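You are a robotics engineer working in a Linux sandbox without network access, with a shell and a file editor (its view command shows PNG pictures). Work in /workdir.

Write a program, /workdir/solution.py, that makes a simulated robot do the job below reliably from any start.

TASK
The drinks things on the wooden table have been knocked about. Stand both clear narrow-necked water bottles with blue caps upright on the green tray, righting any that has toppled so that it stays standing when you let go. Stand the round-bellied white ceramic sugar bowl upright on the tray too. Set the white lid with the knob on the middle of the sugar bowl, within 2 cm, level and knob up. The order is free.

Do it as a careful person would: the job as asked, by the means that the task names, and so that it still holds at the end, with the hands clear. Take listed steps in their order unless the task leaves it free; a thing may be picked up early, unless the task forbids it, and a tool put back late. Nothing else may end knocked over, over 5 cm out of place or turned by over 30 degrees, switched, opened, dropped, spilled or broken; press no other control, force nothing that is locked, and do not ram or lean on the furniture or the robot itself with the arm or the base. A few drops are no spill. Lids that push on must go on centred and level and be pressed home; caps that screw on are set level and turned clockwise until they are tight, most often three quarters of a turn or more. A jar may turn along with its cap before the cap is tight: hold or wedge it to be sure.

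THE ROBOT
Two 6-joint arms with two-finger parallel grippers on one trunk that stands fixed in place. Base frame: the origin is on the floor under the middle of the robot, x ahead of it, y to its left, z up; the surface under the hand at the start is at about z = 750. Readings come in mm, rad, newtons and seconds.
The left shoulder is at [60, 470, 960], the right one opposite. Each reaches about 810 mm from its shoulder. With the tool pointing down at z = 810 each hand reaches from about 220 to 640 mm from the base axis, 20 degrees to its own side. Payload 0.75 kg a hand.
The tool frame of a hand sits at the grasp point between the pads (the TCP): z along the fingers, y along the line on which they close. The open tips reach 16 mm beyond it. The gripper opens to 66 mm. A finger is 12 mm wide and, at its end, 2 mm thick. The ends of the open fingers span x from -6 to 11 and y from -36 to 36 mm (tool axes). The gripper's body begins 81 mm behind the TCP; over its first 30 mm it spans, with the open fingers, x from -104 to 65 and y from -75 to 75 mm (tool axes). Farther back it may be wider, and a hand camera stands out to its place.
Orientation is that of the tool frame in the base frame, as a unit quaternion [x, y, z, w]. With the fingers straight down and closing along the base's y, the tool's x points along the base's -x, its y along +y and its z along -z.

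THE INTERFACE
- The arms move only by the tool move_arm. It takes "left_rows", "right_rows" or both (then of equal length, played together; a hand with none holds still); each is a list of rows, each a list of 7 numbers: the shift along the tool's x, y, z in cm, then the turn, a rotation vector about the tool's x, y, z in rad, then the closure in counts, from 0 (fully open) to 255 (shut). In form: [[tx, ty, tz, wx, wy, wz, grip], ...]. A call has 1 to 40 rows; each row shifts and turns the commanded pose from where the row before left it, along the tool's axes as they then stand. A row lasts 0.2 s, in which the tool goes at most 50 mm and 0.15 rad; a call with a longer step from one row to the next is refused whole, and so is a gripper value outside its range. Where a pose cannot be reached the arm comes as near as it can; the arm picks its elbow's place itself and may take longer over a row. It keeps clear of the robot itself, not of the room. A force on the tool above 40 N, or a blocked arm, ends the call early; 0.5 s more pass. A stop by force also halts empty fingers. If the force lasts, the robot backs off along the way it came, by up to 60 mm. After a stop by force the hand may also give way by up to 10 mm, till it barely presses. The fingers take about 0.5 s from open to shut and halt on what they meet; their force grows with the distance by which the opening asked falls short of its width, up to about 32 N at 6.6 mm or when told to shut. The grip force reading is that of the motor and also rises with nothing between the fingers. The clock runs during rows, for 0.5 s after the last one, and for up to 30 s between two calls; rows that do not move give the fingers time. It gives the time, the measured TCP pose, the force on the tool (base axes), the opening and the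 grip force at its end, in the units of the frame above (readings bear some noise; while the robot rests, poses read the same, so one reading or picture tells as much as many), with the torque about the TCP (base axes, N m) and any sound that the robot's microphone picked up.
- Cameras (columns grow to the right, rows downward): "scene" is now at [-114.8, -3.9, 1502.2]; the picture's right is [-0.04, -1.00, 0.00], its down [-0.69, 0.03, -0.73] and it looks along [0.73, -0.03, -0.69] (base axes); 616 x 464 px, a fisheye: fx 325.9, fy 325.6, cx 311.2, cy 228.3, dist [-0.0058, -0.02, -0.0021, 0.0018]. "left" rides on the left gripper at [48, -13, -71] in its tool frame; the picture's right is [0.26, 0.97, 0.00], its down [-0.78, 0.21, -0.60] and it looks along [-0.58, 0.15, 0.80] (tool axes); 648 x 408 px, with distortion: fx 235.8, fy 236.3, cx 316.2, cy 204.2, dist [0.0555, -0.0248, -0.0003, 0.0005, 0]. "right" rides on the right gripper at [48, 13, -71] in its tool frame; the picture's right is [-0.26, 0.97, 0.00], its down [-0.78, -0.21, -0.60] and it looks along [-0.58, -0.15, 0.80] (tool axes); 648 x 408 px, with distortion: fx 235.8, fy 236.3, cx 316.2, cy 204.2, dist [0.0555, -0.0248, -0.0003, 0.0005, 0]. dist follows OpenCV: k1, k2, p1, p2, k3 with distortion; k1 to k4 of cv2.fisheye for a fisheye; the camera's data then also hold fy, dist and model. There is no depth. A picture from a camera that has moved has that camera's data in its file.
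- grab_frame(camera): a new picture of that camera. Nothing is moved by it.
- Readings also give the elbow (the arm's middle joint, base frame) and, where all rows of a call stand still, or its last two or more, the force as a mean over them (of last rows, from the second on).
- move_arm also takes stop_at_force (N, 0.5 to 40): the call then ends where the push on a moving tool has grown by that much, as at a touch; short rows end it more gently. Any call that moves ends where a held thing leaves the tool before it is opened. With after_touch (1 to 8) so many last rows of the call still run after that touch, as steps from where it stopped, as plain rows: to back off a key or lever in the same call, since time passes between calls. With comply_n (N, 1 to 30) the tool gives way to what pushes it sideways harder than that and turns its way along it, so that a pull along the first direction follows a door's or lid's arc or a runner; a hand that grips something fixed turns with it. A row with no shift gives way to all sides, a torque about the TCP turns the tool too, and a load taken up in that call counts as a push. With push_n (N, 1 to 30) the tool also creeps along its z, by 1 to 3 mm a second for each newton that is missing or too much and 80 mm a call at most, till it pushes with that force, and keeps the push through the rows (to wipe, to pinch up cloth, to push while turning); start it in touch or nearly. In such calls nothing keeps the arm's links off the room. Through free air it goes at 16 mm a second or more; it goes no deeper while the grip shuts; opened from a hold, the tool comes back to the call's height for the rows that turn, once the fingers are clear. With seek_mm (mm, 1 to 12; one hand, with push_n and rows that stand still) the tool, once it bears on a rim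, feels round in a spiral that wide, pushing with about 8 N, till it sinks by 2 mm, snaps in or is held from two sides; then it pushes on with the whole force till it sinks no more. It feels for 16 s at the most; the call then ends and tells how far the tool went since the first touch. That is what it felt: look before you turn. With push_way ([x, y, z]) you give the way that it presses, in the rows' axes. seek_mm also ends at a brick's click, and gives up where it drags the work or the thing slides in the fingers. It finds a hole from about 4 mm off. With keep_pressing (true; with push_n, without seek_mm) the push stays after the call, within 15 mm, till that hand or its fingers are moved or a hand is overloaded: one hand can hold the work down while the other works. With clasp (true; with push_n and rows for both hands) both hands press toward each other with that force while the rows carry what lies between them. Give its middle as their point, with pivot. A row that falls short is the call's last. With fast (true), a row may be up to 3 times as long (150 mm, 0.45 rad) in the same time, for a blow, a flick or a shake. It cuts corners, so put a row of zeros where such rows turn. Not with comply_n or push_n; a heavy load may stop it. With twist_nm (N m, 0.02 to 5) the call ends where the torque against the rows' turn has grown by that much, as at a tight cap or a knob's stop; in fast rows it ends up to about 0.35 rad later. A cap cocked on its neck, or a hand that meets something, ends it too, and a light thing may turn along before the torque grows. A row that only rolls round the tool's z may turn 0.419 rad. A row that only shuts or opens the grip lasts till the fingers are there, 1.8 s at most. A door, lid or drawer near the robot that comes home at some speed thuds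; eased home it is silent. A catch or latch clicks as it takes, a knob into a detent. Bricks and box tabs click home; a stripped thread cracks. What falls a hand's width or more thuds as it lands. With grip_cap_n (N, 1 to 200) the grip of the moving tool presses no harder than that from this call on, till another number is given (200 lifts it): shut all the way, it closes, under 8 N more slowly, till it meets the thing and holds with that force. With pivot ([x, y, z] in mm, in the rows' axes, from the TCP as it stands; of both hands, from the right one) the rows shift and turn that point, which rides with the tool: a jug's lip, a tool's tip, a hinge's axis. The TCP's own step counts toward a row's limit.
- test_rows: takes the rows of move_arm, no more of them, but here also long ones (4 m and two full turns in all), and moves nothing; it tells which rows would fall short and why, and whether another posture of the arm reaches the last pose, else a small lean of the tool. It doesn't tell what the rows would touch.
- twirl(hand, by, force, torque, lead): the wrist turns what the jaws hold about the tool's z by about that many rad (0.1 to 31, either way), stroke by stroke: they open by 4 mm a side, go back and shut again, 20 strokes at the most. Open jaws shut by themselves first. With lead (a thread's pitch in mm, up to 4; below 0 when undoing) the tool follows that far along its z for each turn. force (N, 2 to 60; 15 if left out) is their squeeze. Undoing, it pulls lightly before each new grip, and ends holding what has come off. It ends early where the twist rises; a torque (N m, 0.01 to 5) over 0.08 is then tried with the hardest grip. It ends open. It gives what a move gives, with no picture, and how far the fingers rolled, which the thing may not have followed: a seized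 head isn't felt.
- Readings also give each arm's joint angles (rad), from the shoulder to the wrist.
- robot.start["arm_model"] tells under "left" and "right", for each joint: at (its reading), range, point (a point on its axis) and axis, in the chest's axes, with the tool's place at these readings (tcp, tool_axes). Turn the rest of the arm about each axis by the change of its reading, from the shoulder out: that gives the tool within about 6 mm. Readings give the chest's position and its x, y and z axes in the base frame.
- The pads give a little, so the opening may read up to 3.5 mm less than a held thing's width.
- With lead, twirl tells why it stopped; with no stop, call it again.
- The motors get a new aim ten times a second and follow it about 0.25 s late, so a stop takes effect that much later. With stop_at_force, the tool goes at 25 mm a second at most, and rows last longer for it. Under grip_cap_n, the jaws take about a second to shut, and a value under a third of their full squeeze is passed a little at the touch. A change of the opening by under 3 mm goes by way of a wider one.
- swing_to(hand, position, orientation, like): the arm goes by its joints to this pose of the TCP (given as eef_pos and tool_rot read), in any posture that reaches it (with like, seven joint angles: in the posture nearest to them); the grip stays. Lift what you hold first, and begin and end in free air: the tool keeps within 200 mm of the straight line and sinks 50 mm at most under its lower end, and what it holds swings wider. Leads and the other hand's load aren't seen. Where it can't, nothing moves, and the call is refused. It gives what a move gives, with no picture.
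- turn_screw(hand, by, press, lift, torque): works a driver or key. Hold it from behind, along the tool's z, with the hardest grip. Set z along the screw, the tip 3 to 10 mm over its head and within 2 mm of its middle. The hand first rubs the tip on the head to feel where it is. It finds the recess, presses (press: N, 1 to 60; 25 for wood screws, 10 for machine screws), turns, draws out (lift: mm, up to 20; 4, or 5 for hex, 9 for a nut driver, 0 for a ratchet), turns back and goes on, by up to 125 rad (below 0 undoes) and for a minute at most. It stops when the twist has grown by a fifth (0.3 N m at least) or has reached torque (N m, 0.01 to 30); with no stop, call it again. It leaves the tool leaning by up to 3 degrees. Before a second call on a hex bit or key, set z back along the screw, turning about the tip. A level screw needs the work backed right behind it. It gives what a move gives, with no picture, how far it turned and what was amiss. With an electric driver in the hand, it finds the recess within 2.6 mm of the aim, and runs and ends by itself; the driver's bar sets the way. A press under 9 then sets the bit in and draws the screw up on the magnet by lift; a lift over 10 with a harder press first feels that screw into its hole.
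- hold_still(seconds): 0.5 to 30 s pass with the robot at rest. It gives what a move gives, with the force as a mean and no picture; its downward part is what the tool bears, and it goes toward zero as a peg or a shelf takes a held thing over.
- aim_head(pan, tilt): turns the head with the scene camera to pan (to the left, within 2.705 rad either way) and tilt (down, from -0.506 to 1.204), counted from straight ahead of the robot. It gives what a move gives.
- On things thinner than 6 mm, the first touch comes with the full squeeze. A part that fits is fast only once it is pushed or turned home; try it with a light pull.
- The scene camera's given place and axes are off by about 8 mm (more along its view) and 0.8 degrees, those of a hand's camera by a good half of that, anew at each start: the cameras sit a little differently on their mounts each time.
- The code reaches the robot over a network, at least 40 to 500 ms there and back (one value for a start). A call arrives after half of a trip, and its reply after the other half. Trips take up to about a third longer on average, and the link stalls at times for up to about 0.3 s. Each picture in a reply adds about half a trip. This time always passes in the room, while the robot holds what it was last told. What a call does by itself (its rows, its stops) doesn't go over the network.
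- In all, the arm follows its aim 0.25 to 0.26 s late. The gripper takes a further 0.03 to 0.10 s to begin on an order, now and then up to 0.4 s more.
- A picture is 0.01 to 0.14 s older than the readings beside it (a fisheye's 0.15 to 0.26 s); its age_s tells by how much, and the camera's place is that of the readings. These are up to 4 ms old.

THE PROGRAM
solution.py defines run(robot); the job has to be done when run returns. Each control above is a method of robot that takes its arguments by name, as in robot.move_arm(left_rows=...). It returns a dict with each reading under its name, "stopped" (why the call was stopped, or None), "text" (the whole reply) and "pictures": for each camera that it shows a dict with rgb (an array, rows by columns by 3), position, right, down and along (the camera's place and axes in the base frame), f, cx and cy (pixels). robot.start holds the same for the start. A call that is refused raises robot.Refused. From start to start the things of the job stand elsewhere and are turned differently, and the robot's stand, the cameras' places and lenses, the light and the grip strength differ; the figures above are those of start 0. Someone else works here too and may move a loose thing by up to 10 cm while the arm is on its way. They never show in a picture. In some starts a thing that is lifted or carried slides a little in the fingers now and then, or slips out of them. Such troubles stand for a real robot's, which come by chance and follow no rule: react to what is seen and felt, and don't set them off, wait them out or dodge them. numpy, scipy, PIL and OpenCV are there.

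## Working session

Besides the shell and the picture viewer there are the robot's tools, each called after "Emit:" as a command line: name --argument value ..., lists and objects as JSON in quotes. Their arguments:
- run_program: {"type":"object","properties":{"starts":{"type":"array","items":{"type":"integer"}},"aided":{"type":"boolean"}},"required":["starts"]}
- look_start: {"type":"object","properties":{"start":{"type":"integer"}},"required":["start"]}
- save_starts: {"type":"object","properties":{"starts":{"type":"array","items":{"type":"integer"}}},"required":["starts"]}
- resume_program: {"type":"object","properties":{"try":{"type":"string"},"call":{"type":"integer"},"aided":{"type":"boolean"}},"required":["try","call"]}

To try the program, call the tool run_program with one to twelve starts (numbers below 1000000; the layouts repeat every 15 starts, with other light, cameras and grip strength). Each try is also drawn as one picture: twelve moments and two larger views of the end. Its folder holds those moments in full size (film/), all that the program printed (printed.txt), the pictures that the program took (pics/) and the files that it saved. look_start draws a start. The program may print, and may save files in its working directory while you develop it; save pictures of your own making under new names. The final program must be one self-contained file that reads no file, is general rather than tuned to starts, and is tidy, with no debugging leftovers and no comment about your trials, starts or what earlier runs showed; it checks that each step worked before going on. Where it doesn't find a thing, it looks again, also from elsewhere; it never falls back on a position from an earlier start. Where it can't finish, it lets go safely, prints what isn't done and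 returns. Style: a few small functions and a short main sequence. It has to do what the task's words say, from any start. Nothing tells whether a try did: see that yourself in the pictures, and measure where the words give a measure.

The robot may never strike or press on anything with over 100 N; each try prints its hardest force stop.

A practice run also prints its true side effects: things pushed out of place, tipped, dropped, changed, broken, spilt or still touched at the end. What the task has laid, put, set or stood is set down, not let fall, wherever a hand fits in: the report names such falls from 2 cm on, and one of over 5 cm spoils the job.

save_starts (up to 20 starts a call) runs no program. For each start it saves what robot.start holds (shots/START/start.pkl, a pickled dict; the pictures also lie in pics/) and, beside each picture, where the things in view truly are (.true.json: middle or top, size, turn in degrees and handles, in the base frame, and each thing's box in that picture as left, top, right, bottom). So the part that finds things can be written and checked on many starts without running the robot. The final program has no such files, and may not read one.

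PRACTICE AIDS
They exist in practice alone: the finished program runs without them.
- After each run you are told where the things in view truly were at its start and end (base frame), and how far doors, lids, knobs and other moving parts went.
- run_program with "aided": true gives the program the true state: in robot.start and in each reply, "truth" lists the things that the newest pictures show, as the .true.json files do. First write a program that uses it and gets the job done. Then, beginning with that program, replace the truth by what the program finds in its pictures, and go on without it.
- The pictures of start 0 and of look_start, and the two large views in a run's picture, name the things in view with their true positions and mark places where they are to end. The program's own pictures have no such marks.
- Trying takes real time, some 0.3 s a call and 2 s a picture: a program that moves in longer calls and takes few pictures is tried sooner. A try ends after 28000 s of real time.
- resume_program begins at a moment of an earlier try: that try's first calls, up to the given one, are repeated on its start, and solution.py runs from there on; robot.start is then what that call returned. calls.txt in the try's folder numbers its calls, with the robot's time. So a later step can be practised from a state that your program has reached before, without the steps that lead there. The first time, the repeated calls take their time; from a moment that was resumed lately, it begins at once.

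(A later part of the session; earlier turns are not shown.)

View /workdir/runs/034_start703/film.png

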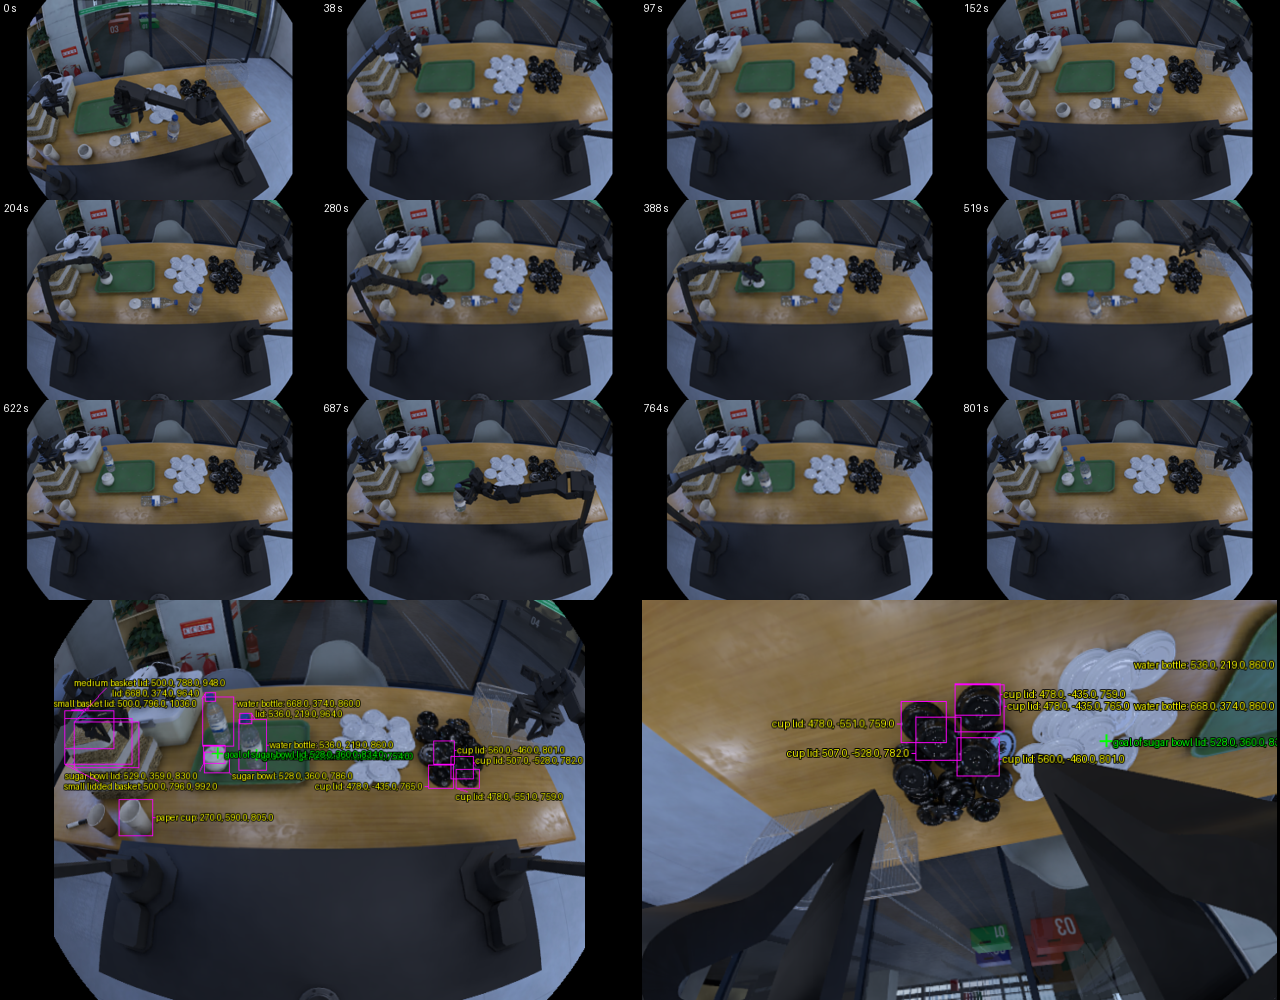

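```bash
cd /workdir && sed -n 420,830p solution.py
```

```text
    return tool


def backed(pose, distance):
    """The pose drawn back along the fingers."""
    pose = np.array(pose, float)
    pose[..., 1] -= distance * np.sin(pose[..., 3])
    pose[..., 2] += distance * np.cos(pose[..., 3])
    return pose


def lifted(pose, height):
    return pose + np.multiply.outer(height, [0, 0, 1, 0, 0])


def apart(poses, pose):
    """About how far the hand goes from one pose to the others."""
    return np.linalg.norm((poses - pose) * [pose[1], 1, 1, 300, 300], axis=-1)


def stretch(pose):
    """The wrist's distance from the shoulder, and its angle from straight above it."""
    wrist = backed(pose, 200)
    return np.hypot(wrist[..., 1], wrist[..., 2] - 960), np.arctan2(wrist[..., 1], wrist[..., 2] - 960)


def joints(pose):
    """The joint angles of a pose, with the forearm not rolled."""
    distance, lean = stretch(pose)
    distance, upper, bend = np.clip(distance, 50, 602), np.hypot(60, 300), np.arctan2(60, 300)
    shoulder = lean - np.arccos((distance ** 2 + 60 ** 2) / (2 * upper * distance)) - bend
    forearm = lean + np.arccos((distance ** 2 - 60 ** 2) / (600 * distance))
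    heading, _, _, pitch, roll = np.moveaxis(pose, -1, 0)
    return np.stack([heading, shoulder, forearm - shoulder, 0 * lean, np.pi - pitch - forearm, roll], -1)


def reachable(pose):
    angles, distance = joints(pose), stretch(pose)[0]
    return (distance > 140) & (distance < STRETCH) & ((angles > JOINT_LIMITS[0]) & (angles < JOINT_LIMITS[1])).all(-1)


def pose_for(hand, point, places, pitch, roll):
    """The poses that bring a point, given in the tool's frame, to these places."""
    out, aside, up = turn([0, np.pi - pitch, 0]) @ turn(UP * roll) @ point
    x, y, _ = np.moveaxis(places - SHOULDERS[hand], -1, 0)
    ahead = np.sqrt(np.maximum(x * x + y * y - aside ** 2, 1))
    heading = np.arctan2(y, x) - np.arctan2(aside, ahead)
    return np.stack(np.broadcast_arrays(heading, ahead - out, places[..., 2] - up, pitch, roll), -1)


def raised(pose):
    """The pose at travel height, with the fingers pitched up as far as the reach asks."""
    options = np.linspace(pose, [*pose[:3], max(pose[3], 1.6), pose[4]], 30)
    options[:, 2] = max(pose[2], TRAVEL_HEIGHT)
    return options[np.maximum(stretch(options)[0], STRETCH - 10).argmin()]


class Arm:
    """One arm, moved in true poses.

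    A joint trails its command by a lead that depends on the way it turns and is learnt on the go."""

    def __init__(self, robot, hand):
        self.robot, self.hand, self.grip = robot, hand, 0
        self.trail, self.sag = [], 0.0  # the way that the load has come, and how far it has sunk in the fingers
        self.offsets, self.mount = np.zeros(6), None
        self.leads, self.rising = LEADS.copy(), np.zeros(6, int)
        self.note(robot.start)
        self.restart(relaxed=True)

    def note(self, reply):
        mirror = -1 if self.hand == "left" else 1
        self.angles = np.delete(reply[f"{self.hand}_joint angles"], 2) * [mirror, 1, 1, mirror, 1, mirror]
        self.opening, self.push = reply[f"{self.hand}_opening"], reply[f"{self.hand}_wrist_force"][2]

    def restart(self, relaxed):
        """Go on from where the arm stands; its joints keep their leads unless a stop has relaxed them."""
        self.pose, self.aim = self.reached, self.angles + (0 if relaxed else self.leads[self.rising, range(6)])

    @property
    def holding(self):
        return self.grip == 255 and self.opening > 1

    @property
    def tool(self):
        return chain(self.hand, self.angles + self.offsets)

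    @property
    def reached(self):
        x, y, z = self.tool[:3, 3] - SHOULDERS[self.hand]
        axes = turn(UP * -np.arctan2(y, x)) @ self.tool[:3, :3]
        pitch, roll = np.arctan2(axes[0, 2], -axes[2, 2]), np.arctan2(axes[1, 0], axes[1, 1])
        return np.array([np.arctan2(y, x), np.hypot(x, y), z + 960, pitch, roll])

    @property
    def error(self):
        """How far the tool is aside from, beyond and above the pose that is asked for."""
        return (self.reached - self.pose)[:3] * [self.pose[1], 1, 1]

    def play(self, rows):
        for first in range(0, len(rows), 40):
            try:
                reply = self.robot.move_arm(**{f"{self.hand}_rows": rows[first:first + 40]})
            except self.robot.Refused as refusal:
                self.restart(relaxed=False)
                raise Trouble(f"the {self.hand} arm refused a move: {refusal}")
            self.note(reply)
            if reply["stopped"] or any("out of reach" in key for key in reply):
                self.restart(relaxed=reply["stopped"])
                raise Trouble(f"the {self.hand} arm stopped short: {reply['stopped'] or 'out of reach'}")

    def steer(self, path):
        """Pass through these poses, with a row or more to each."""
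        rows, before = [], joints(self.reached)
        for goal in joints(path):
            moves = abs(goal - before) > NEAR_ENOUGH
            self.rising, before = np.where(moves, goal > before, self.rising), np.where(moves, goal, before)
            aim = goal - self.offsets + self.leads[self.rising, range(6)]
            count = int(abs(aim - self.aim) @ [20, 20, 14, 8, 8, 8]) + 1
            tools, self.aim = chain(self.hand, np.linspace(self.aim, aim, count + 1)), aim
            for step in np.linalg.inv(tools[:-1]) @ tools[1:]:
                rows.append([*step[:3, 3] / 10, *Rotation.from_matrix(step[:3, :3]).as_rotvec(), self.grip])
        self.pose = path[-1]
        self.play(rows + [[0] * 6 + [self.grip]])

    def follow(self, path, retries=2):
        """Steer through free air, where a stop comes from the joints' friction, and learn the leads."""
        was_holding = self.holding
        try:
            self.steer(path)
        except Trouble as trouble:
            if not retries or self.holding != was_holding:
                raise
            done = apart(path, self.pose).argmin()
            self.trail += list(path[:done])
            return self.follow(path[done:], retries - (done == 0))
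        self.trail += list(path)
        short = joints(self.pose) - joints(self.reached)
        self.leads[self.rising, range(6)] += (abs(short) > NEAR_ENOUGH) * np.clip(short, -0.02, 0.02)

    def move(self, pose, speed=40.0):
        """Go to a pose at about this many mm a row."""
        self.follow(np.linspace(self.pose, pose, int(apart(pose, self.pose) / speed) + 2)[1:])

    def settle(self, within=1.5):
        for _ in range(8):
            if np.linalg.norm(self.error) > within:
                self.move(self.pose)

    def travel(self, pose):
        """Go to a pose over the top of everything."""
        for stop in (raised(self.pose), raised(pose), pose):
            if not np.allclose(stop, self.pose):
                self.move(stop)

    def set_fingers(self, opening, rows=1):
        grips = np.linspace(self.grip, 255 * (1 - opening / OPEN), rows + 1)[1:].round().astype(int).tolist()
        self.grip = grips[-1]
        self.play([[0] * 6 + [grip] for grip in grips])

    def snap(self):
        return View(self.robot.grab_frame(camera=self.hand)["pictures"][self.hand])

    def place_view(self, view, angles):
        """Give a view its true pose, and hide the fingers in it."""
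        view.pose = self.mount
        for side in (-1, 1):
            view.hide((FINGER + [0, self.opening / 2, 0]) * [1, side, 1])
        view.pose = chain(self.hand, angles + self.offsets) @ self.mount
        return view

    def look(self):
        return self.place_view(self.snap(), self.angles)


# ---------------------------------------------------------------- calibration

VIEWPOINTS = {
    "left": [(-0.69, 298, 1050, 0, 0), (-1.0, 405, 1040, 0.1, 0), (-0.66, 342, 1090, 1.15, 2.9)],
    "right": [(0.85, 305, 1090, 0, 0), (1.09, 474, 1050, 0.1, 0), (0.76, 304, 1090, 1.15, -2.9)],
}


def likely_shift(view, points, tangents):
    """The camera's shift, along its own axes, at which a dark outline stands out most."""
    shifts = grid(np.arange(-15, 16, 1.5), np.arange(-15, 16, 1.5), np.arange(-26, 27, 2)).reshape(-1, 3)
    seen = points - (shifts @ view.pose[:3, :3].T)[:, None]
    pixels = view.project(seen)
    outward = 4 * unit(view.project(seen + tangents) - pixels)[..., ::-1] * [1, -1]
    contrast = view.read("dark", pixels - outward) - view.read("dark", pixels + outward)
    return shifts[np.tanh(contrast / 15).mean(1).argmax()]


def find_mount(views, given):
    """The hand camera's true frame on the tool, from the edges of the open fingers."""
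    edges = np.vstack([FINGER_EDGES[:, ::-1], FINGER_EDGES * [1, -1, 1]])
    share = np.linspace(0.1, 0.9, 8)[:, None, None]
    points = (edges[:, 0] + share * (edges[:, 1] - edges[:, 0])).reshape(-1, 3)
    tangents = np.tile(unit(edges[:, 1] - edges[:, 0]), (len(share), 1))
    view = View(views[0].picture)
    view.pose, view.layers["dark"] = given, np.min([other.layers["dark"] for other in views], 0)
    six = np.r_[likely_shift(view, points, tangents), 0, 0, 0]
    for reach in (8, 5, 3, 3):
        view.pose = given @ nudge(six)
        found = trace(view, "dark", np.eye(4), points, tangents, reach)
        six = solve(lambda x: found.misfit(np.eye(4), given @ nudge(x)), np.repeat([5, 0.008], 3), six, reach / 8)
    return given @ nudge(six)


def adjust(overview, things, shots):
    """The scene camera's error and each arm's joint offsets that make all pictures agree.

    Each shot is an arm, its joint angles and its view; its joints have some play of their own."""
    spreads = [np.repeat([10, 0.014], 3), *[np.radians([1.5, 1.5, 1.5, 3, 3, 3])] * 2, *[PLAY] * len(shots),
               *[[20, 20, 0.001, 1e-4, 1e-4, 0.04]] * len(things)]

    def unpack(x):
        camera, left, right, *rest = x.reshape(-1, 6)
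        offsets = {"left": left, "right": right}
        cameras = [chain(arm.hand, angles + offsets[arm.hand] + play) @ arm.mount
                   for (arm, angles, _), play in zip(shots, rest)]
        return [given @ nudge(camera)] + cameras, [shifted(thing, six) for thing, six in zip(things, rest[len(shots):])]

    def misfit(x):
        cameras, placed = unpack(x)
        return np.concatenate([found.misfit(thing.pose, camera)
                               for camera, row in zip(cameras, traces) for thing, found in zip(placed, row)])

    views, given, x = [overview] + [view for _, _, view in shots], overview.pose, np.zeros(6 * len(spreads))
    for reach in (40, 30, 20, 12, 8, 5, 3, 2.5):
        cameras, placed = unpack(x)
        for view, camera in zip(views, cameras):
            view.pose = camera
        traces = [[trace_thing(view, thing, min(reach, 4) if view is overview else reach) for thing in placed]
                  for view in views]
        x = solve(misfit, np.ravel(spreads), x, reach / 6, rounds=1)
    return x.reshape(-1, 6)[:3]


class Head:
    """The scene camera, with the error of its mount taken out."""

    def __init__(self, robot):
        self.robot, self.error = robot, np.zeros(6)
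        self.wood = None  # where the hands saw bare wood; the head may see glare there

    def look(self):
        self.robot.aim_head(pan=0.0, tilt=0.95)
        view = View(self.robot.grab_frame(camera="scene")["pictures"]["scene"])
        view.pose = view.pose @ nudge(self.error)
        return view


def calibrate(head, arms):
    """Look at the things with the head and with both hands, and make the three cameras agree."""
    for arm in arms:
        arm.travel(PARKED)
    overview, shots = head.look(), []
    things = [thing for thing in (find_tray(overview), *find_china(overview), *find_bottles(overview)) if thing]
    if not things:
        raise Trouble("none of the things is in sight")
    for arm in arms:
        views = []
        for pose in VIEWPOINTS[arm.hand]:
            arm.travel(np.array(pose))
            views.append((arm.angles, arm.snap()))
        given = np.linalg.inv(chain(arm.hand, arm.angles)) @ views[-1][1].pose
        arm.mount = find_mount([view for _, view in views], given)
        shots += [(arm, angles, arm.place_view(view, angles)) for angles, view in views]
        arm.travel(PARKED)
    head.error, arms[0].offsets, arms[1].offsets = adjust(overview, things, shots)
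    head.wood = np.any([bare_wood(view) for _, _, view in shots], 0)


# ---------------------------------------------------------------- the table

MARGIN = np.hypot(*grid(range(-2, 3), range(-2, 3)).T) < 2.3  # the cells within about 10 mm of a cell
DECK_EDGE, DECK, GAP = 187.0, 45.0, 10.0  # the robot's deck stands over the table; the gap before it is shunned
CLUTTER = (120.0, 55.0)  # its height is not known: keep above the first if there is a way, else above the second


def cells(points):
    """The cells of the table's grid under these points."""
    i = np.clip(np.round((points[..., 0] - TABLE_X[0]) / 5).astype(int), 0, len(TABLE_X) - 1)
    return i, np.clip(np.round((points[..., 1] - TABLE_Y[0]) / 5).astype(int), 0, len(TABLE_Y) - 1)


class Scene:
    """What is where on the table."""

    def __init__(self, view, wood):
        self.view, self.wood = view, wood
        self.tray, self.bowl, self.lid, self.bottles = None, None, None, []
        self.add(view)

    def add(self, view):
        """Take from a view what is not known yet."""
        self.tray = self.tray or find_tray(view)
        bowl, lid = find_china(view)
        if self.bowl is None and bowl:
            self.bowl, self.lid = bowl, best(filter(None, (self.lid, lid)))
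        self.lid = self.lid or lid
        for bottle in find_bottles(view):
            if len(self.bottles) < 2 and not any(explains(view, known, bottle.at) for known in self.bottles):
                self.bottles.append(bottle)

    def recall(self, things):
        """Take these things to be where they were, if they have stayed hidden."""
        for thing in things:
            if thing.kind != "bottle":
                setattr(self, thing.kind, getattr(self, thing.kind) or thing)
            elif len(self.bottles) < 2 and all(distances(thing.at, found.at) > 30 for found in self.bottles):
                self.bottles.append(thing)

    def perch(self):
        """A bowl or lid that seems to lie in the tray's rim leans on it."""
        for thing in filter(None, (self.bowl, self.lid) if self.tray else ()):
            if -15 < self.inset(thing.at) < 50:
                thing.at[2] = max(thing.at[2], TABLE + TRAY_RIM / 2)

    @property
    def things(self):
        return [thing for thing in (self.bowl, self.lid, *self.bottles) if thing]

    @property
    def missing(self):
        found = {"the tray": self.tray, "the bowl": self.bowl, "the lid": self.lid, "a bottle": self.bottles[1:]}
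        return [name for name in found if not found[name]]

    def inset(self, places):
        """How far inside the tray's outer edge these places lie."""
        return (TRAY_HALF - abs((places - self.tray.at) @ self.tray.pose[:3, :2])).min(-1)

    def on_tray(self, thing):
        return self.tray is not None and thing.upright and self.inset(thing.at) > 55

    def heights(self, without, clutter_height):
        """The height over the table of all but one thing, widened by a margin.

        What is neither wood, tray nor a thing of the job is clutter."""
        view, places = View(self.view.picture), table_grid(0)
        view.pose = self.view.pose
        for points in [thing.body.reshape(-1, 3) for thing in self.things] + [apply(self.tray.pose, SHAPES["tray"])]:
            view.hide(points)
        table = hull_mask(places.shape[:2], np.argwhere(bare_wood(view))) & (places[..., 0] > 195)
        seen = ndimage.binary_erosion(table & (view.read("clear", view.project(places)) > 0.99))
        clutter = ndimage.binary_opening(seen & ~bare_wood(view) & ~self.wood, iterations=2)
        heights = np.select([table, places[..., 0] < DECK_EDGE, places[..., 0] < 280], [0, DECK, GAP], clutter_height)
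        heights = np.where(ndimage.binary_dilation(clutter), clutter_height, heights)
        heights = np.where(self.inset(places) > 30, TRAY_FLOOR, np.where(self.inset(places) > 0, TRAY_RIM, heights))
        for body in (thing.body for thing in self.things if thing is not without):
            for piece in np.concatenate([body[:-1], body[1:]], 1):
                under = hull_mask(heights.shape, np.stack(cells(piece), -1))
                heights = np.maximum(heights, under * (piece[:, 2].max() - TABLE))
        return ndimage.maximum_filter(heights, footprint=MARGIN)


def survey(head, arms, unmoved=()):
    """Look the table over, and look again from elsewhere while something is missing."""
    scene = Scene(head.look(), head.wood)
    for arm in arms[::-1]:
        for pose in VIEWPOINTS[arm.hand]:
            if scene.missing:
                arm.travel(np.array(pose))
                scene.add(arm.look())
        arm.travel(PARKED)
    scene.recall(unmoved)
    scene.perch()
    return scene


# ---------------------------------------------------------------- planning

STANDOFF, CLEARANCE = 90.0, 17.0
LIFTING_REACH = 630.0  # from farther off the shoulder hardly lifts a full bottle
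WRIST = np.vstack([grid([30, 68], [-30, 30], [-64]).reshape(-1, 3),
                   grid(np.linspace(-104, 65, 5), np.linspace(-75, 75, 5), [-81, -120]).reshape(-1, 3),
                   grid([-50, 0, 50], [-50, 0, 50], [-165, -210, -250]).reshape(-1, 3)])


@dataclass
class Pinch:
    """How a kind of thing is held."""
    height: float  # of the pinched part over the thing's origin
    point: tuple  # where that part lies in the tool's frame
    opening: float  # of the fingers on the way in and out
    widths: tuple  # between which the fingers halt on it
    pitches: tuple  # to be tried in this order

    @property
    def hand(self):
        """Points on the open hand, in the tool's frame."""
        finger = FINGER + [0, self.opening / 2, 0]
        return np.vstack([finger, finger * [1, -1, 1], WRIST])


PINCHES = {
    "bowl": Pinch(BOWL_HEIGHT - 14, (4, 0, 4), 36, (1, 14), (0.52, 0.35, 0.7, 0.9)),
    "lid": Pinch(KNOB, (4, 0, 9), 50, (8, 26), (0.49, 0.58, 0.4, 0.7)),
    "bottle": Pinch(-1.5, (4, 0, 2), 58, (20, 36), (1.05, 0.8, 1.3, 1.55, 0.6, 0.25, 0, 0.5)),
}
WALL_RADIUS, WALL_LEAN = 38.5, 0.22


@dataclass(frozen=True)
class Grasp:
    arm: Arm
    pitch: float
    side: int  # which of the bowl's walls is pinched; 0 for other things

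    def pose(self, thing):
```

```bash
cd /workdir && sed -n 830,1226p solution.py
```

```text
    def pose(self, thing):
        pinch, (x, y, _) = PINCHES[thing.kind], thing.at - SHOULDERS[self.arm.hand]
        axis = thing.axis @ turn(UP * np.arctan2(y, x)) @ turn([0, np.pi - self.pitch, 0])
        roll = np.arctan2(-axis[1], -axis[0]) + np.arcsin(self.side * WALL_LEAN / (np.hypot(*axis[:2]) + 1e-9))
        roll = np.clip(roll, -2.9, 2.9)
        axis = axis @ turn(UP * roll)
        origin = pinch.point - pinch.height * axis - self.side * WALL_RADIUS * unit([0, 1, 0] - axis[1] * axis)
        return pose_for(self.arm.hand, origin, thing.at, self.pitch, roll)

    def held(self, thing):
        """The thing in the tool's frame."""
        return thing.within(np.linalg.inv(chain(self.arm.hand, joints(self.pose(thing)))))


def depth(hand, poses, points, heights):
    """How far the deepest of these tool points lies under the heights, in each pose."""
    points = apply(chain(hand, joints(poses)), points)
    return (heights[cells(points)] + TABLE - points[..., 2]).max(-1)


def accessible(hand, kind, poses, heights):
    """Whether the open hand gets into these poses and out again; a straight wrist can't be steered there."""
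    way = np.array([backed(poses, distance) for distance in np.linspace(0, STANDOFF, 4)])
    bent = abs(joints(way)[..., 4]) > 0.08
    return (reachable(way) & bent & (depth(hand, way, PINCHES[kind].hand, heights) < -3)).all(0)


def upright_poses(hand, held, places):
    """The poses in which a held thing stands upright on these places."""
    x, y, z = held.axis
    return pose_for(hand, held.foot, places, np.arccos(-z), np.arctan2(y, -x))


def laden(held):
    """Points on the hand and on its load, in the tool's frame."""
    return np.vstack([held.body.reshape(-1, 3), PINCHES[held.kind].hand])


def swing(hand, held, start, places):
    """The paths that raise a lying bottle while its foot slides over the table to these places."""
    foot, end = held.within(chain(hand, joints(start))).foot, upright_poses(hand, held, places[0])
    steps = zip(np.linspace(foot + 0 * places, places, 31), np.linspace(start, end, 31))
    paths = np.stack([pose_for(hand, held.foot, feet, *pose[3:]) for feet, pose in steps], 1)
    return lifted(paths, TABLE - apply(chain(hand, joints(paths)), held.body[0])[..., 2].min(-1))


def goal_places(scene, thing, server):
    """The places where a thing may end, and their worth: apart from other things and the rim, near the arm."""
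    if thing.kind == "lid":
        return scene.bowl.at[None] + UP * LID_SEAT, np.zeros(1)
    places = table_grid(TRAY_FLOOR)[::2, ::2]
    places = places[scene.inset(places) > 70]
    gaps = [distances(places, other.at) for other in scene.things if other is not thing]
    room = np.min([np.full(len(places), 135), *gaps], 0) + np.minimum(scene.inset(places), 90)
    out_of_the_way = 0.25 * distances(places, thing.at) * (thing.kind == "bottle")
    return places, room + out_of_the_way - 0.4 * distances(places, SHOULDERS[server])


def righting_grasps(arm, thing):
    """The grasps in which a thing can be held upright."""
    sides = (1, -1) if thing.kind == "bowl" else (0,)
    every = [Grasp(arm, pitch, side) for pitch in PINCHES[thing.kind].pitches for side in sides]
    return [grasp for grasp in every if thing.kind != "bottle" or -0.85 < grasp.held(thing).axis[2] < 0.3]


def free_grasps(arm, thing, heights):
    """The grasps with which an arm can take a thing from where it is."""
    for grasp in righting_grasps(arm, thing):
        pose = grasp.pose(thing)
        if (thing.kind != "bottle" or pose[1] < LIFTING_REACH) and accessible(arm.hand, thing.kind, pose, heights):
            yield grasp


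def takeable(arm, kind, places, heights):
    """Whether an arm could get its hand round a thing that stood on each of these places."""
    sample = Thing(kind, frame(origin=SHOULDERS[arm.hand] + [400, 0, -100]))
    return np.any([accessible(arm.hand, kind, upright_poses(arm.hand, grasp.held(sample), places), heights)
                   for grasp in righting_grasps(arm, sample)], 0)


def relay_places(thing, server, heights):
    """Free places from which the serving arm can take a thing, and their worth."""
    places = (table_grid(0) + heights[..., None] * UP)[::2, ::2]
    room = 5 * ndimage.distance_transform_edt(heights <= TRAY_FLOOR)[::2, ::2]
    reach, way = distances(places, SHOULDERS[server.hand]), distances(places, thing.foot)
    good = (room > 40) & (reach > 300) & ((reach < LIFTING_REACH - 25) | (places[..., 2] > TABLE))
    cramped = np.zeros_like(good)
    cramped[good] = ~takeable(server, thing.kind, places[good], heights)
    cramped = ndimage.binary_dilation(cramped, iterations=2)
    if thing.upright:
        good &= ~cramped & (way > 40)
    effort = 0.1 * (reach + way) + 0.4 * np.maximum(reach - 500, 0)
    return places[good], (np.minimum(room, 75) - effort - 20 * cramped)[good]


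def rate_places(grasp, thing, places, heights):
    """What it costs to stand a thing on each place with this grasp; infinite where that can't be done."""
    hand, held = grasp.arm.hand, grasp.held(thing)
    poses = upright_poses(hand, held, places)
    costs = 0.5 * np.maximum(stretch(poses)[0] - STRETCH + 40, 0)
    free = (depth(hand, poses, held.body.reshape(-1, 3), heights) < 1) | (places[:, 2] > TABLE + TRAY_RIM)
    good = free & accessible(hand, thing.kind, poses, heights)
    if not thing.upright and good.any():
        paths = swing(hand, held, grasp.pose(thing), places[good])[:, 2::2]
        costs[good] += np.where(reachable(paths), 3 * depth(hand, paths, laden(held), heights), np.inf).mean(1)
        costs[good] += 0.6 * np.maximum(paths[..., 1].max(1) - LIFTING_REACH, 0)
    return np.where(good, costs, np.inf)


def plan(scene, arms, thing, heights, failed):
    """A grasp and a place for a thing, or None. A grasp that has failed is shunned, and not tried a third time.

    The arm nearer to the tray serves it. What it can't reach, or what lies, is first stood where it can."""
    server, helper = sorted(arms, key=lambda arm: distances(scene.tray.at, SHOULDERS[arm.hand]))
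    goals, relays = goal_places(scene, thing, server.hand), relay_places(thing, server, heights)
    for arm, (places, worth) in ((server, goals if thing.upright else relays), (helper, relays)):
        options = []
        for rank, grasp in enumerate(free_grasps(arm, thing, heights)):
            if (failures := failed.count(grasp)) < 2:
                values = worth - rate_places(grasp, thing, places, heights) - 8 * rank - 12 * failures
                options += [(value, grasp, place) for value, place in zip(values, places) if value > -np.inf]
        if options:
            return max(options, key=lambda option: option[0])[1:]
    return None


def route(places, costs, start, goal):
    """The cheapest way between two points over a grid of places, smoothed."""
    first, last = (np.unravel_index(distances(places, point).argmin(), costs.shape) for point in (start, goal))
    moves = np.array([(i, j) for i in (-1, 0, 1) for j in (-1, 0, 1) if i or j])
    totals = np.full(costs.shape, np.inf)
    totals[last] = 0
    for _ in range(sum(costs.shape)):
        options = np.array([np.roll(totals, -move, (0, 1)) + costs * np.hypot(*move) for move in moves])
        totals = np.minimum(totals, options.min(0))
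    way = [first]
    while way[-1] != last:
        way.append(tuple((way[-1] + moves[options[:, way[-1][0], way[-1][1]].argmin()]) % costs.shape))
    smooth = ndimage.gaussian_filter1d([places[cell] for cell in way], 1.5, axis=0, mode="nearest")
    return np.vstack([[*start[:2], TABLE], smooth[1:-1], [*goal[:2], TABLE]])


def ramped(lifts):
    """Heights along a path that are no lower than these, with ramps to and from each step."""
    return ndimage.grey_dilation(lifts, structure=-6.0 * np.maximum(abs(np.arange(-12, 13)) - 1, 0))


def eased(path):
    """The path, made higher far out, so that from there on the shoulder has only to sink."""
    shoulder, far = joints(path)[:, 1], path[:, 1] > LIFTING_REACH - 30
    to_lift = shoulder - np.minimum.accumulate(shoulder[::-1])[::-1]
    return lifted(path, np.minimum(to_lift * path[:, 1], 25) * (far & far[-1]))


def low_path(arm, held, place, heights):
    """The way to a place that keeps an upright load nearest to the table."""
    places, points, start = table_grid(0)[::2, ::2], laden(held), held.within(arm.tool).foot
    poses = upright_poses(arm.hand, held, places)
    depths = np.array([depth(arm.hand, row, points, heights) for row in poses])
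    risks = (depths / TRAY_RIM) ** 2 + 100 * ~reachable(lifted(poses, CLEARANCE))
    way = route(places, 1 + risks + ndimage.gaussian_filter(risks, 1.2), start, place)
    path = upright_poses(arm.hand, held, way)
    lifts = np.where(distances(way, start) > 25, depth(arm.hand, path, points, heights), heights[cells(start)])
    return eased(lifted(path, ramped(lifts) + CLEARANCE))


# ---------------------------------------------------------------- handling

def sight(arm, thing, radius):
    """The thing as the hand's camera sees it, within this radius of where it is expected."""
    found = find_near(arm.look(), thing, radius)
    if found is None:
        raise Trouble(f"the {thing.kind} is not where it was")
    return found


def check_hold(arm, thing):
    least, most = PINCHES[thing.kind].widths
    if not least < arm.opening < most:
        raise Trouble(f"the {thing.kind} is not in the {arm.hand} hand")


def pick(grasp, thing):
    """Home in on a thing by the hand's camera and take it; returns it in the tool's frame."""
    arm = grasp.arm
    arm.set_fingers(PINCHES[thing.kind].opening)
    arm.travel(backed(grasp.pose(thing), STANDOFF))
    for distance, radius in ((STANDOFF, 25), (40, 10), (0, 5)):
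        arm.move(backed(grasp.pose(thing), distance), speed=15)
        arm.settle()
        thing = sight(arm, thing, radius)
    arm.move(grasp.pose(thing))
    arm.settle()
    arm.trail, arm.sag = [], 0.0
    arm.set_fingers(0)
    check_hold(arm, thing)
    return grasp.held(thing)


def bowl_sag(view, bowl, pinch):
    """How much lower the held bowl hangs than it should: as it slides in the fingers, it also droops."""
    china = np.where((view.layers["wood"] < 0.06) & (view.layers["green"] < 15), 1, -1) * view.layers["clear"]
    points, hinge = apply(bowl.pose, SHAPES["bowl"]) - pinch, unit(np.cross(UP, bowl.at - pinch))
    options = [(points - slide * UP) @ turn(0.012 * slide * hinge).T for slide in range(0, 30, 2)]
    seen = max(options, key=lambda option: china[view.covered(pinch + option)].sum())
    return points[:, 2].min() - seen[:, 2].min()


def carry(arm, held, path):
    """Follow a path piece by piece, watching the load and making up for its sag."""
    arm.move(path[0], speed=10)
    arm.settle(within=4)
    for piece in [path[:1], *np.array_split(path[1:], (len(path) + 1) // 3)]:
        arm.follow(lifted(piece, arm.sag))
        check_hold(arm, held)
        if held.kind == "bowl":
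            arm.sag = bowl_sag(arm.look(), held.within(arm.tool), arm.tool[:3, 3])


def pivoted(view, held, tool):
    """A held bottle as the view shows it, for it may have pivoted between the pads."""
    turns = turn(np.outer(np.radians(np.arange(-40, 41)), [0, 1, 0])) @ held.pose[:3, :3]
    contrast = label_contrast(view, held.within(tool).at, turns[:, :, 2] @ tool[:3, :3].T)
    return replace(held, pose=frame(turns[contrast.argmax()], held.at)) if contrast.max() > 40 else held


def right_up(head, arm, held, place, heights):
    """Raise a lying bottle on its foot till it hangs upright over a place; returns it as it is held then."""
    path = swing(arm.hand, held, arm.pose, place[None])[0]
    lifts = depth(arm.hand, path, held.body[0], np.minimum(heights, TRAY_RIM))
    carry(arm, held, lifted(path, ramped(lifts) + 4))
    for _ in range(3):
        arm.move(lifted(upright_poses(arm.hand, held, place), CLEARANCE), speed=10)
        seen = pivoted(head.look(), held, arm.tool)
        if seen.axis @ held.axis > np.cos(0.1):
            return held
        held = seen
    raise Trouble("the bottle does not hang upright")


def check_tray(view, tray):
    found = find_tray(view)
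    if found and distances(found.at, tray.at) > 20 and found.score > fit(view, tray, ON_TABLE).score:
        raise Trouble("the tray is not where it was")


def aim_lid(arm, held, bowl, heights):
    """Bring the lid beside the bowl, where the camera sees both, then over it; returns the pose that seats it."""
    outward = unit((bowl.at - SHOULDERS[arm.hand]) * [1, 1, 0])
    sides = bowl.at + UP * (LID_SEAT + 25) - 20 * outward + np.outer([-103, 103], np.cross(UP, outward))
    poses = upright_poses(arm.hand, held, sides)
    lifts = np.maximum(depth(arm.hand, poses, laden(held), heights) + CLEARANCE, 0)
    side = (distances(sides, arm.tool[:3, 3]) + 20 * lifts).argmin()
    carry(arm, held, low_path(arm, held, sides[side], heights))
    arm.move(lifted(poses[side], lifts[side]), speed=15)
    arm.settle(within=3)
    view = arm.look()
    lid = fit(view, held.within(arm.tool), [3, 3, 3, 0.08, 0.08, 0])
    view.hide(lid.body.reshape(-1, 3))
    bowl = find_near(view, bowl, 25)
    if bowl is None:
        raise Trouble("the bowl is not where it was")
    seat = upright_poses(arm.hand, lid.within(np.linalg.inv(arm.tool)), bowl.at + UP * LID_SEAT)
    arm.move(lifted(seat, 22 + lifts[side]), speed=15)
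    return seat


def set_down(arm):
    """Lower the hand till what it holds bears on something, and take the pressure off."""
    lags = []
    while arm.holding and arm.pose[2] > TABLE and arm.push < 17 and (len(lags) < 4 or lags[-1] - lags[-4] < 9):
        arm.steer(lifted(arm.pose, -4)[None])
        lags.append(arm.error[2])
    arm.steer(arm.reached[None])


def let_go(arm, opening):
    """Open the fingers gently."""
    arm.set_fingers(max(arm.opening - 2, 0))
    arm.set_fingers(min(arm.opening + 12, OPEN), rows=3)
    arm.set_fingers(opening)


def hover(arm, pose, within):
    arm.move(lifted(pose, 14 + arm.sag), speed=10)
    arm.settle(within)


def leave(arm, held):
    check_hold(arm, held)
    let_go(arm, PINCHES[held.kind].opening)
    arm.move(backed(lifted(arm.pose, 3), STANDOFF), speed=12)


def put_lid_on(arm, held, scene, heights):
    """Seat the lid: try it at the points of a spiral till it sinks lower than it would stand on the rim."""
    seat = aim_lid(arm, held, scene.bowl, heights)
    on_rim = seat[2] + 8.5
    for n in [*range(12), *range(4)]:
        radius, angle = 2.3 * np.sqrt(n), 2.4 * n
        hover(arm, seat + [radius * np.sin(angle) / seat[1], radius * np.cos(angle) - 0.5, -1.5, 0, 0], within=1.5)
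        set_down(arm)
        on_rim = max(on_rim, arm.pose[2])
        if arm.pose[2] < on_rim - 4:
            break
    else:
        raise Trouble("the lid does not go into the bowl")
    leave(arm, held)
    if sight(arm, Thing("lid", frame(origin=scene.bowl.at + UP * LID_SEAT)), 25).axis[2] < np.cos(0.09):
        raise Trouble("the lid does not lie level")


def move_thing(head, scene, thing, heights, grasp, place):
    """Pick a thing up, bring it upright to its place and set it down there."""
    arm = grasp.arm
    held = pick(grasp, thing)
    if place[2] > TABLE + TRAY_RIM:
        return put_lid_on(arm, held, scene, heights)
    if thing.upright:
        carry(arm, held, low_path(arm, held, place, heights))
    else:
        held = right_up(head, arm, held, place, heights)
    check_tray(head.look(), scene.tray)
    arm.trail = []  # from here on it is not taken back
    with suppress(Trouble):  # far out, a load that has sunk can't be lifted again
        hover(arm, upright_poses(arm.hand, held, place), within=5)
    set_down(arm)
    leave(arm, held)


def withdraw(arm):
    """Take back what the hand still holds, let go of it, and park."""
    if arm.holding:
        with suppress(Trouble):
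            arm.follow(lifted(np.array([arm.pose, *arm.trail[::-1]]), arm.sag))
        with suppress(Trouble):
            set_down(arm)
    with suppress(Trouble):
        if arm.grip == 255:
            let_go(arm, min(arm.opening + 30, OPEN))
        arm.travel(PARKED)
        arm.set_fingers(OPEN)


# ---------------------------------------------------------------- the job

ROUNDS = 24


def undone(scene, failed):
    """The things that are not in their places yet, in the order to take them in."""
    things = [scene.bowl] if scene.bowl and not scene.on_tray(scene.bowl) else []
    if scene.lid and (failed["lid"] or not scene.bowl or distances(scene.lid.at, scene.bowl.at) > 20):
        things.append(scene.lid)
    bottles = [bottle for bottle in scene.bottles if not scene.on_tray(bottle)]
    return things + sorted(bottles, key=lambda bottle: not bottle.upright)


def next_move(scene, arms, failed):
    """The first thing that can be moved, with the heights round it, a grasp and a place; or None."""
    for thing in undone(scene, failed) if scene.tray else ():
        if thing is not scene.lid or (scene.bowl and scene.on_tray(scene.bowl)):
            for heights in (scene.heights(thing, clutter) for clutter in CLUTTER):
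                if found := plan(scene, arms, thing, heights, failed[thing.kind]):
                    return thing, heights, *found
    return None


def tidy_table(head, arms):
    """Move one thing after the other, with a new survey after each; returns what is not done."""
    failed = {kind: [] for kind in PINCHES}  # the grasps that have failed since a move of that kind worked
    scene = survey(head, arms)
    for _ in range(ROUNDS):
        if not (move := next_move(scene, arms, failed)):
            break
        thing, _, grasp, _ = move
        try:
            move_thing(head, scene, *move)
            failed[thing.kind].clear()
        except Trouble as trouble:
            print(f"Trying again: {trouble}")
            failed[thing.kind].append(grasp)
        withdraw(grasp.arm)
        scene = survey(head, arms, [other for other in (scene.tray, *scene.things) if other is not thing])
    return ([f"{name} was not found" for name in scene.missing]
            + [f"the {thing.kind} at {thing.at.round()} is not in its place" for thing in undone(scene, failed)])


def run(robot):
    head, arms = Head(robot), [Arm(robot, "left"), Arm(robot, "right")]
    try:
        calibrate(head, arms)
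        faults = tidy_table(head, arms)
    except Trouble as trouble:
        faults = [trouble]
    for fault in faults:
        print(f"Not done: {fault}")
```

```bash
cd /workdir && for s in 700 701 702 703 704 705 706 707 708 709 710 711; do echo "== $s"; cat runs/034_start$s/printed.txt; done
```

```text
== 700
Trying again: the bowl is not where it was
Trying again: the bottle is not in the right hand
== 701
== 702
== 703
Trying again: the left arm stopped short: stopped in row 6 (left hand): the held thing left the tool; the commanded pose is now the measured one
Trying again: the left arm stopped short: stopped in row 7 (left hand): the held thing left the tool; the commanded pose is now the measured one
== 704
== 705
== 706
== 707
Trying again: the bowl is not where it was
== 708
== 709
== 710
== 711
```

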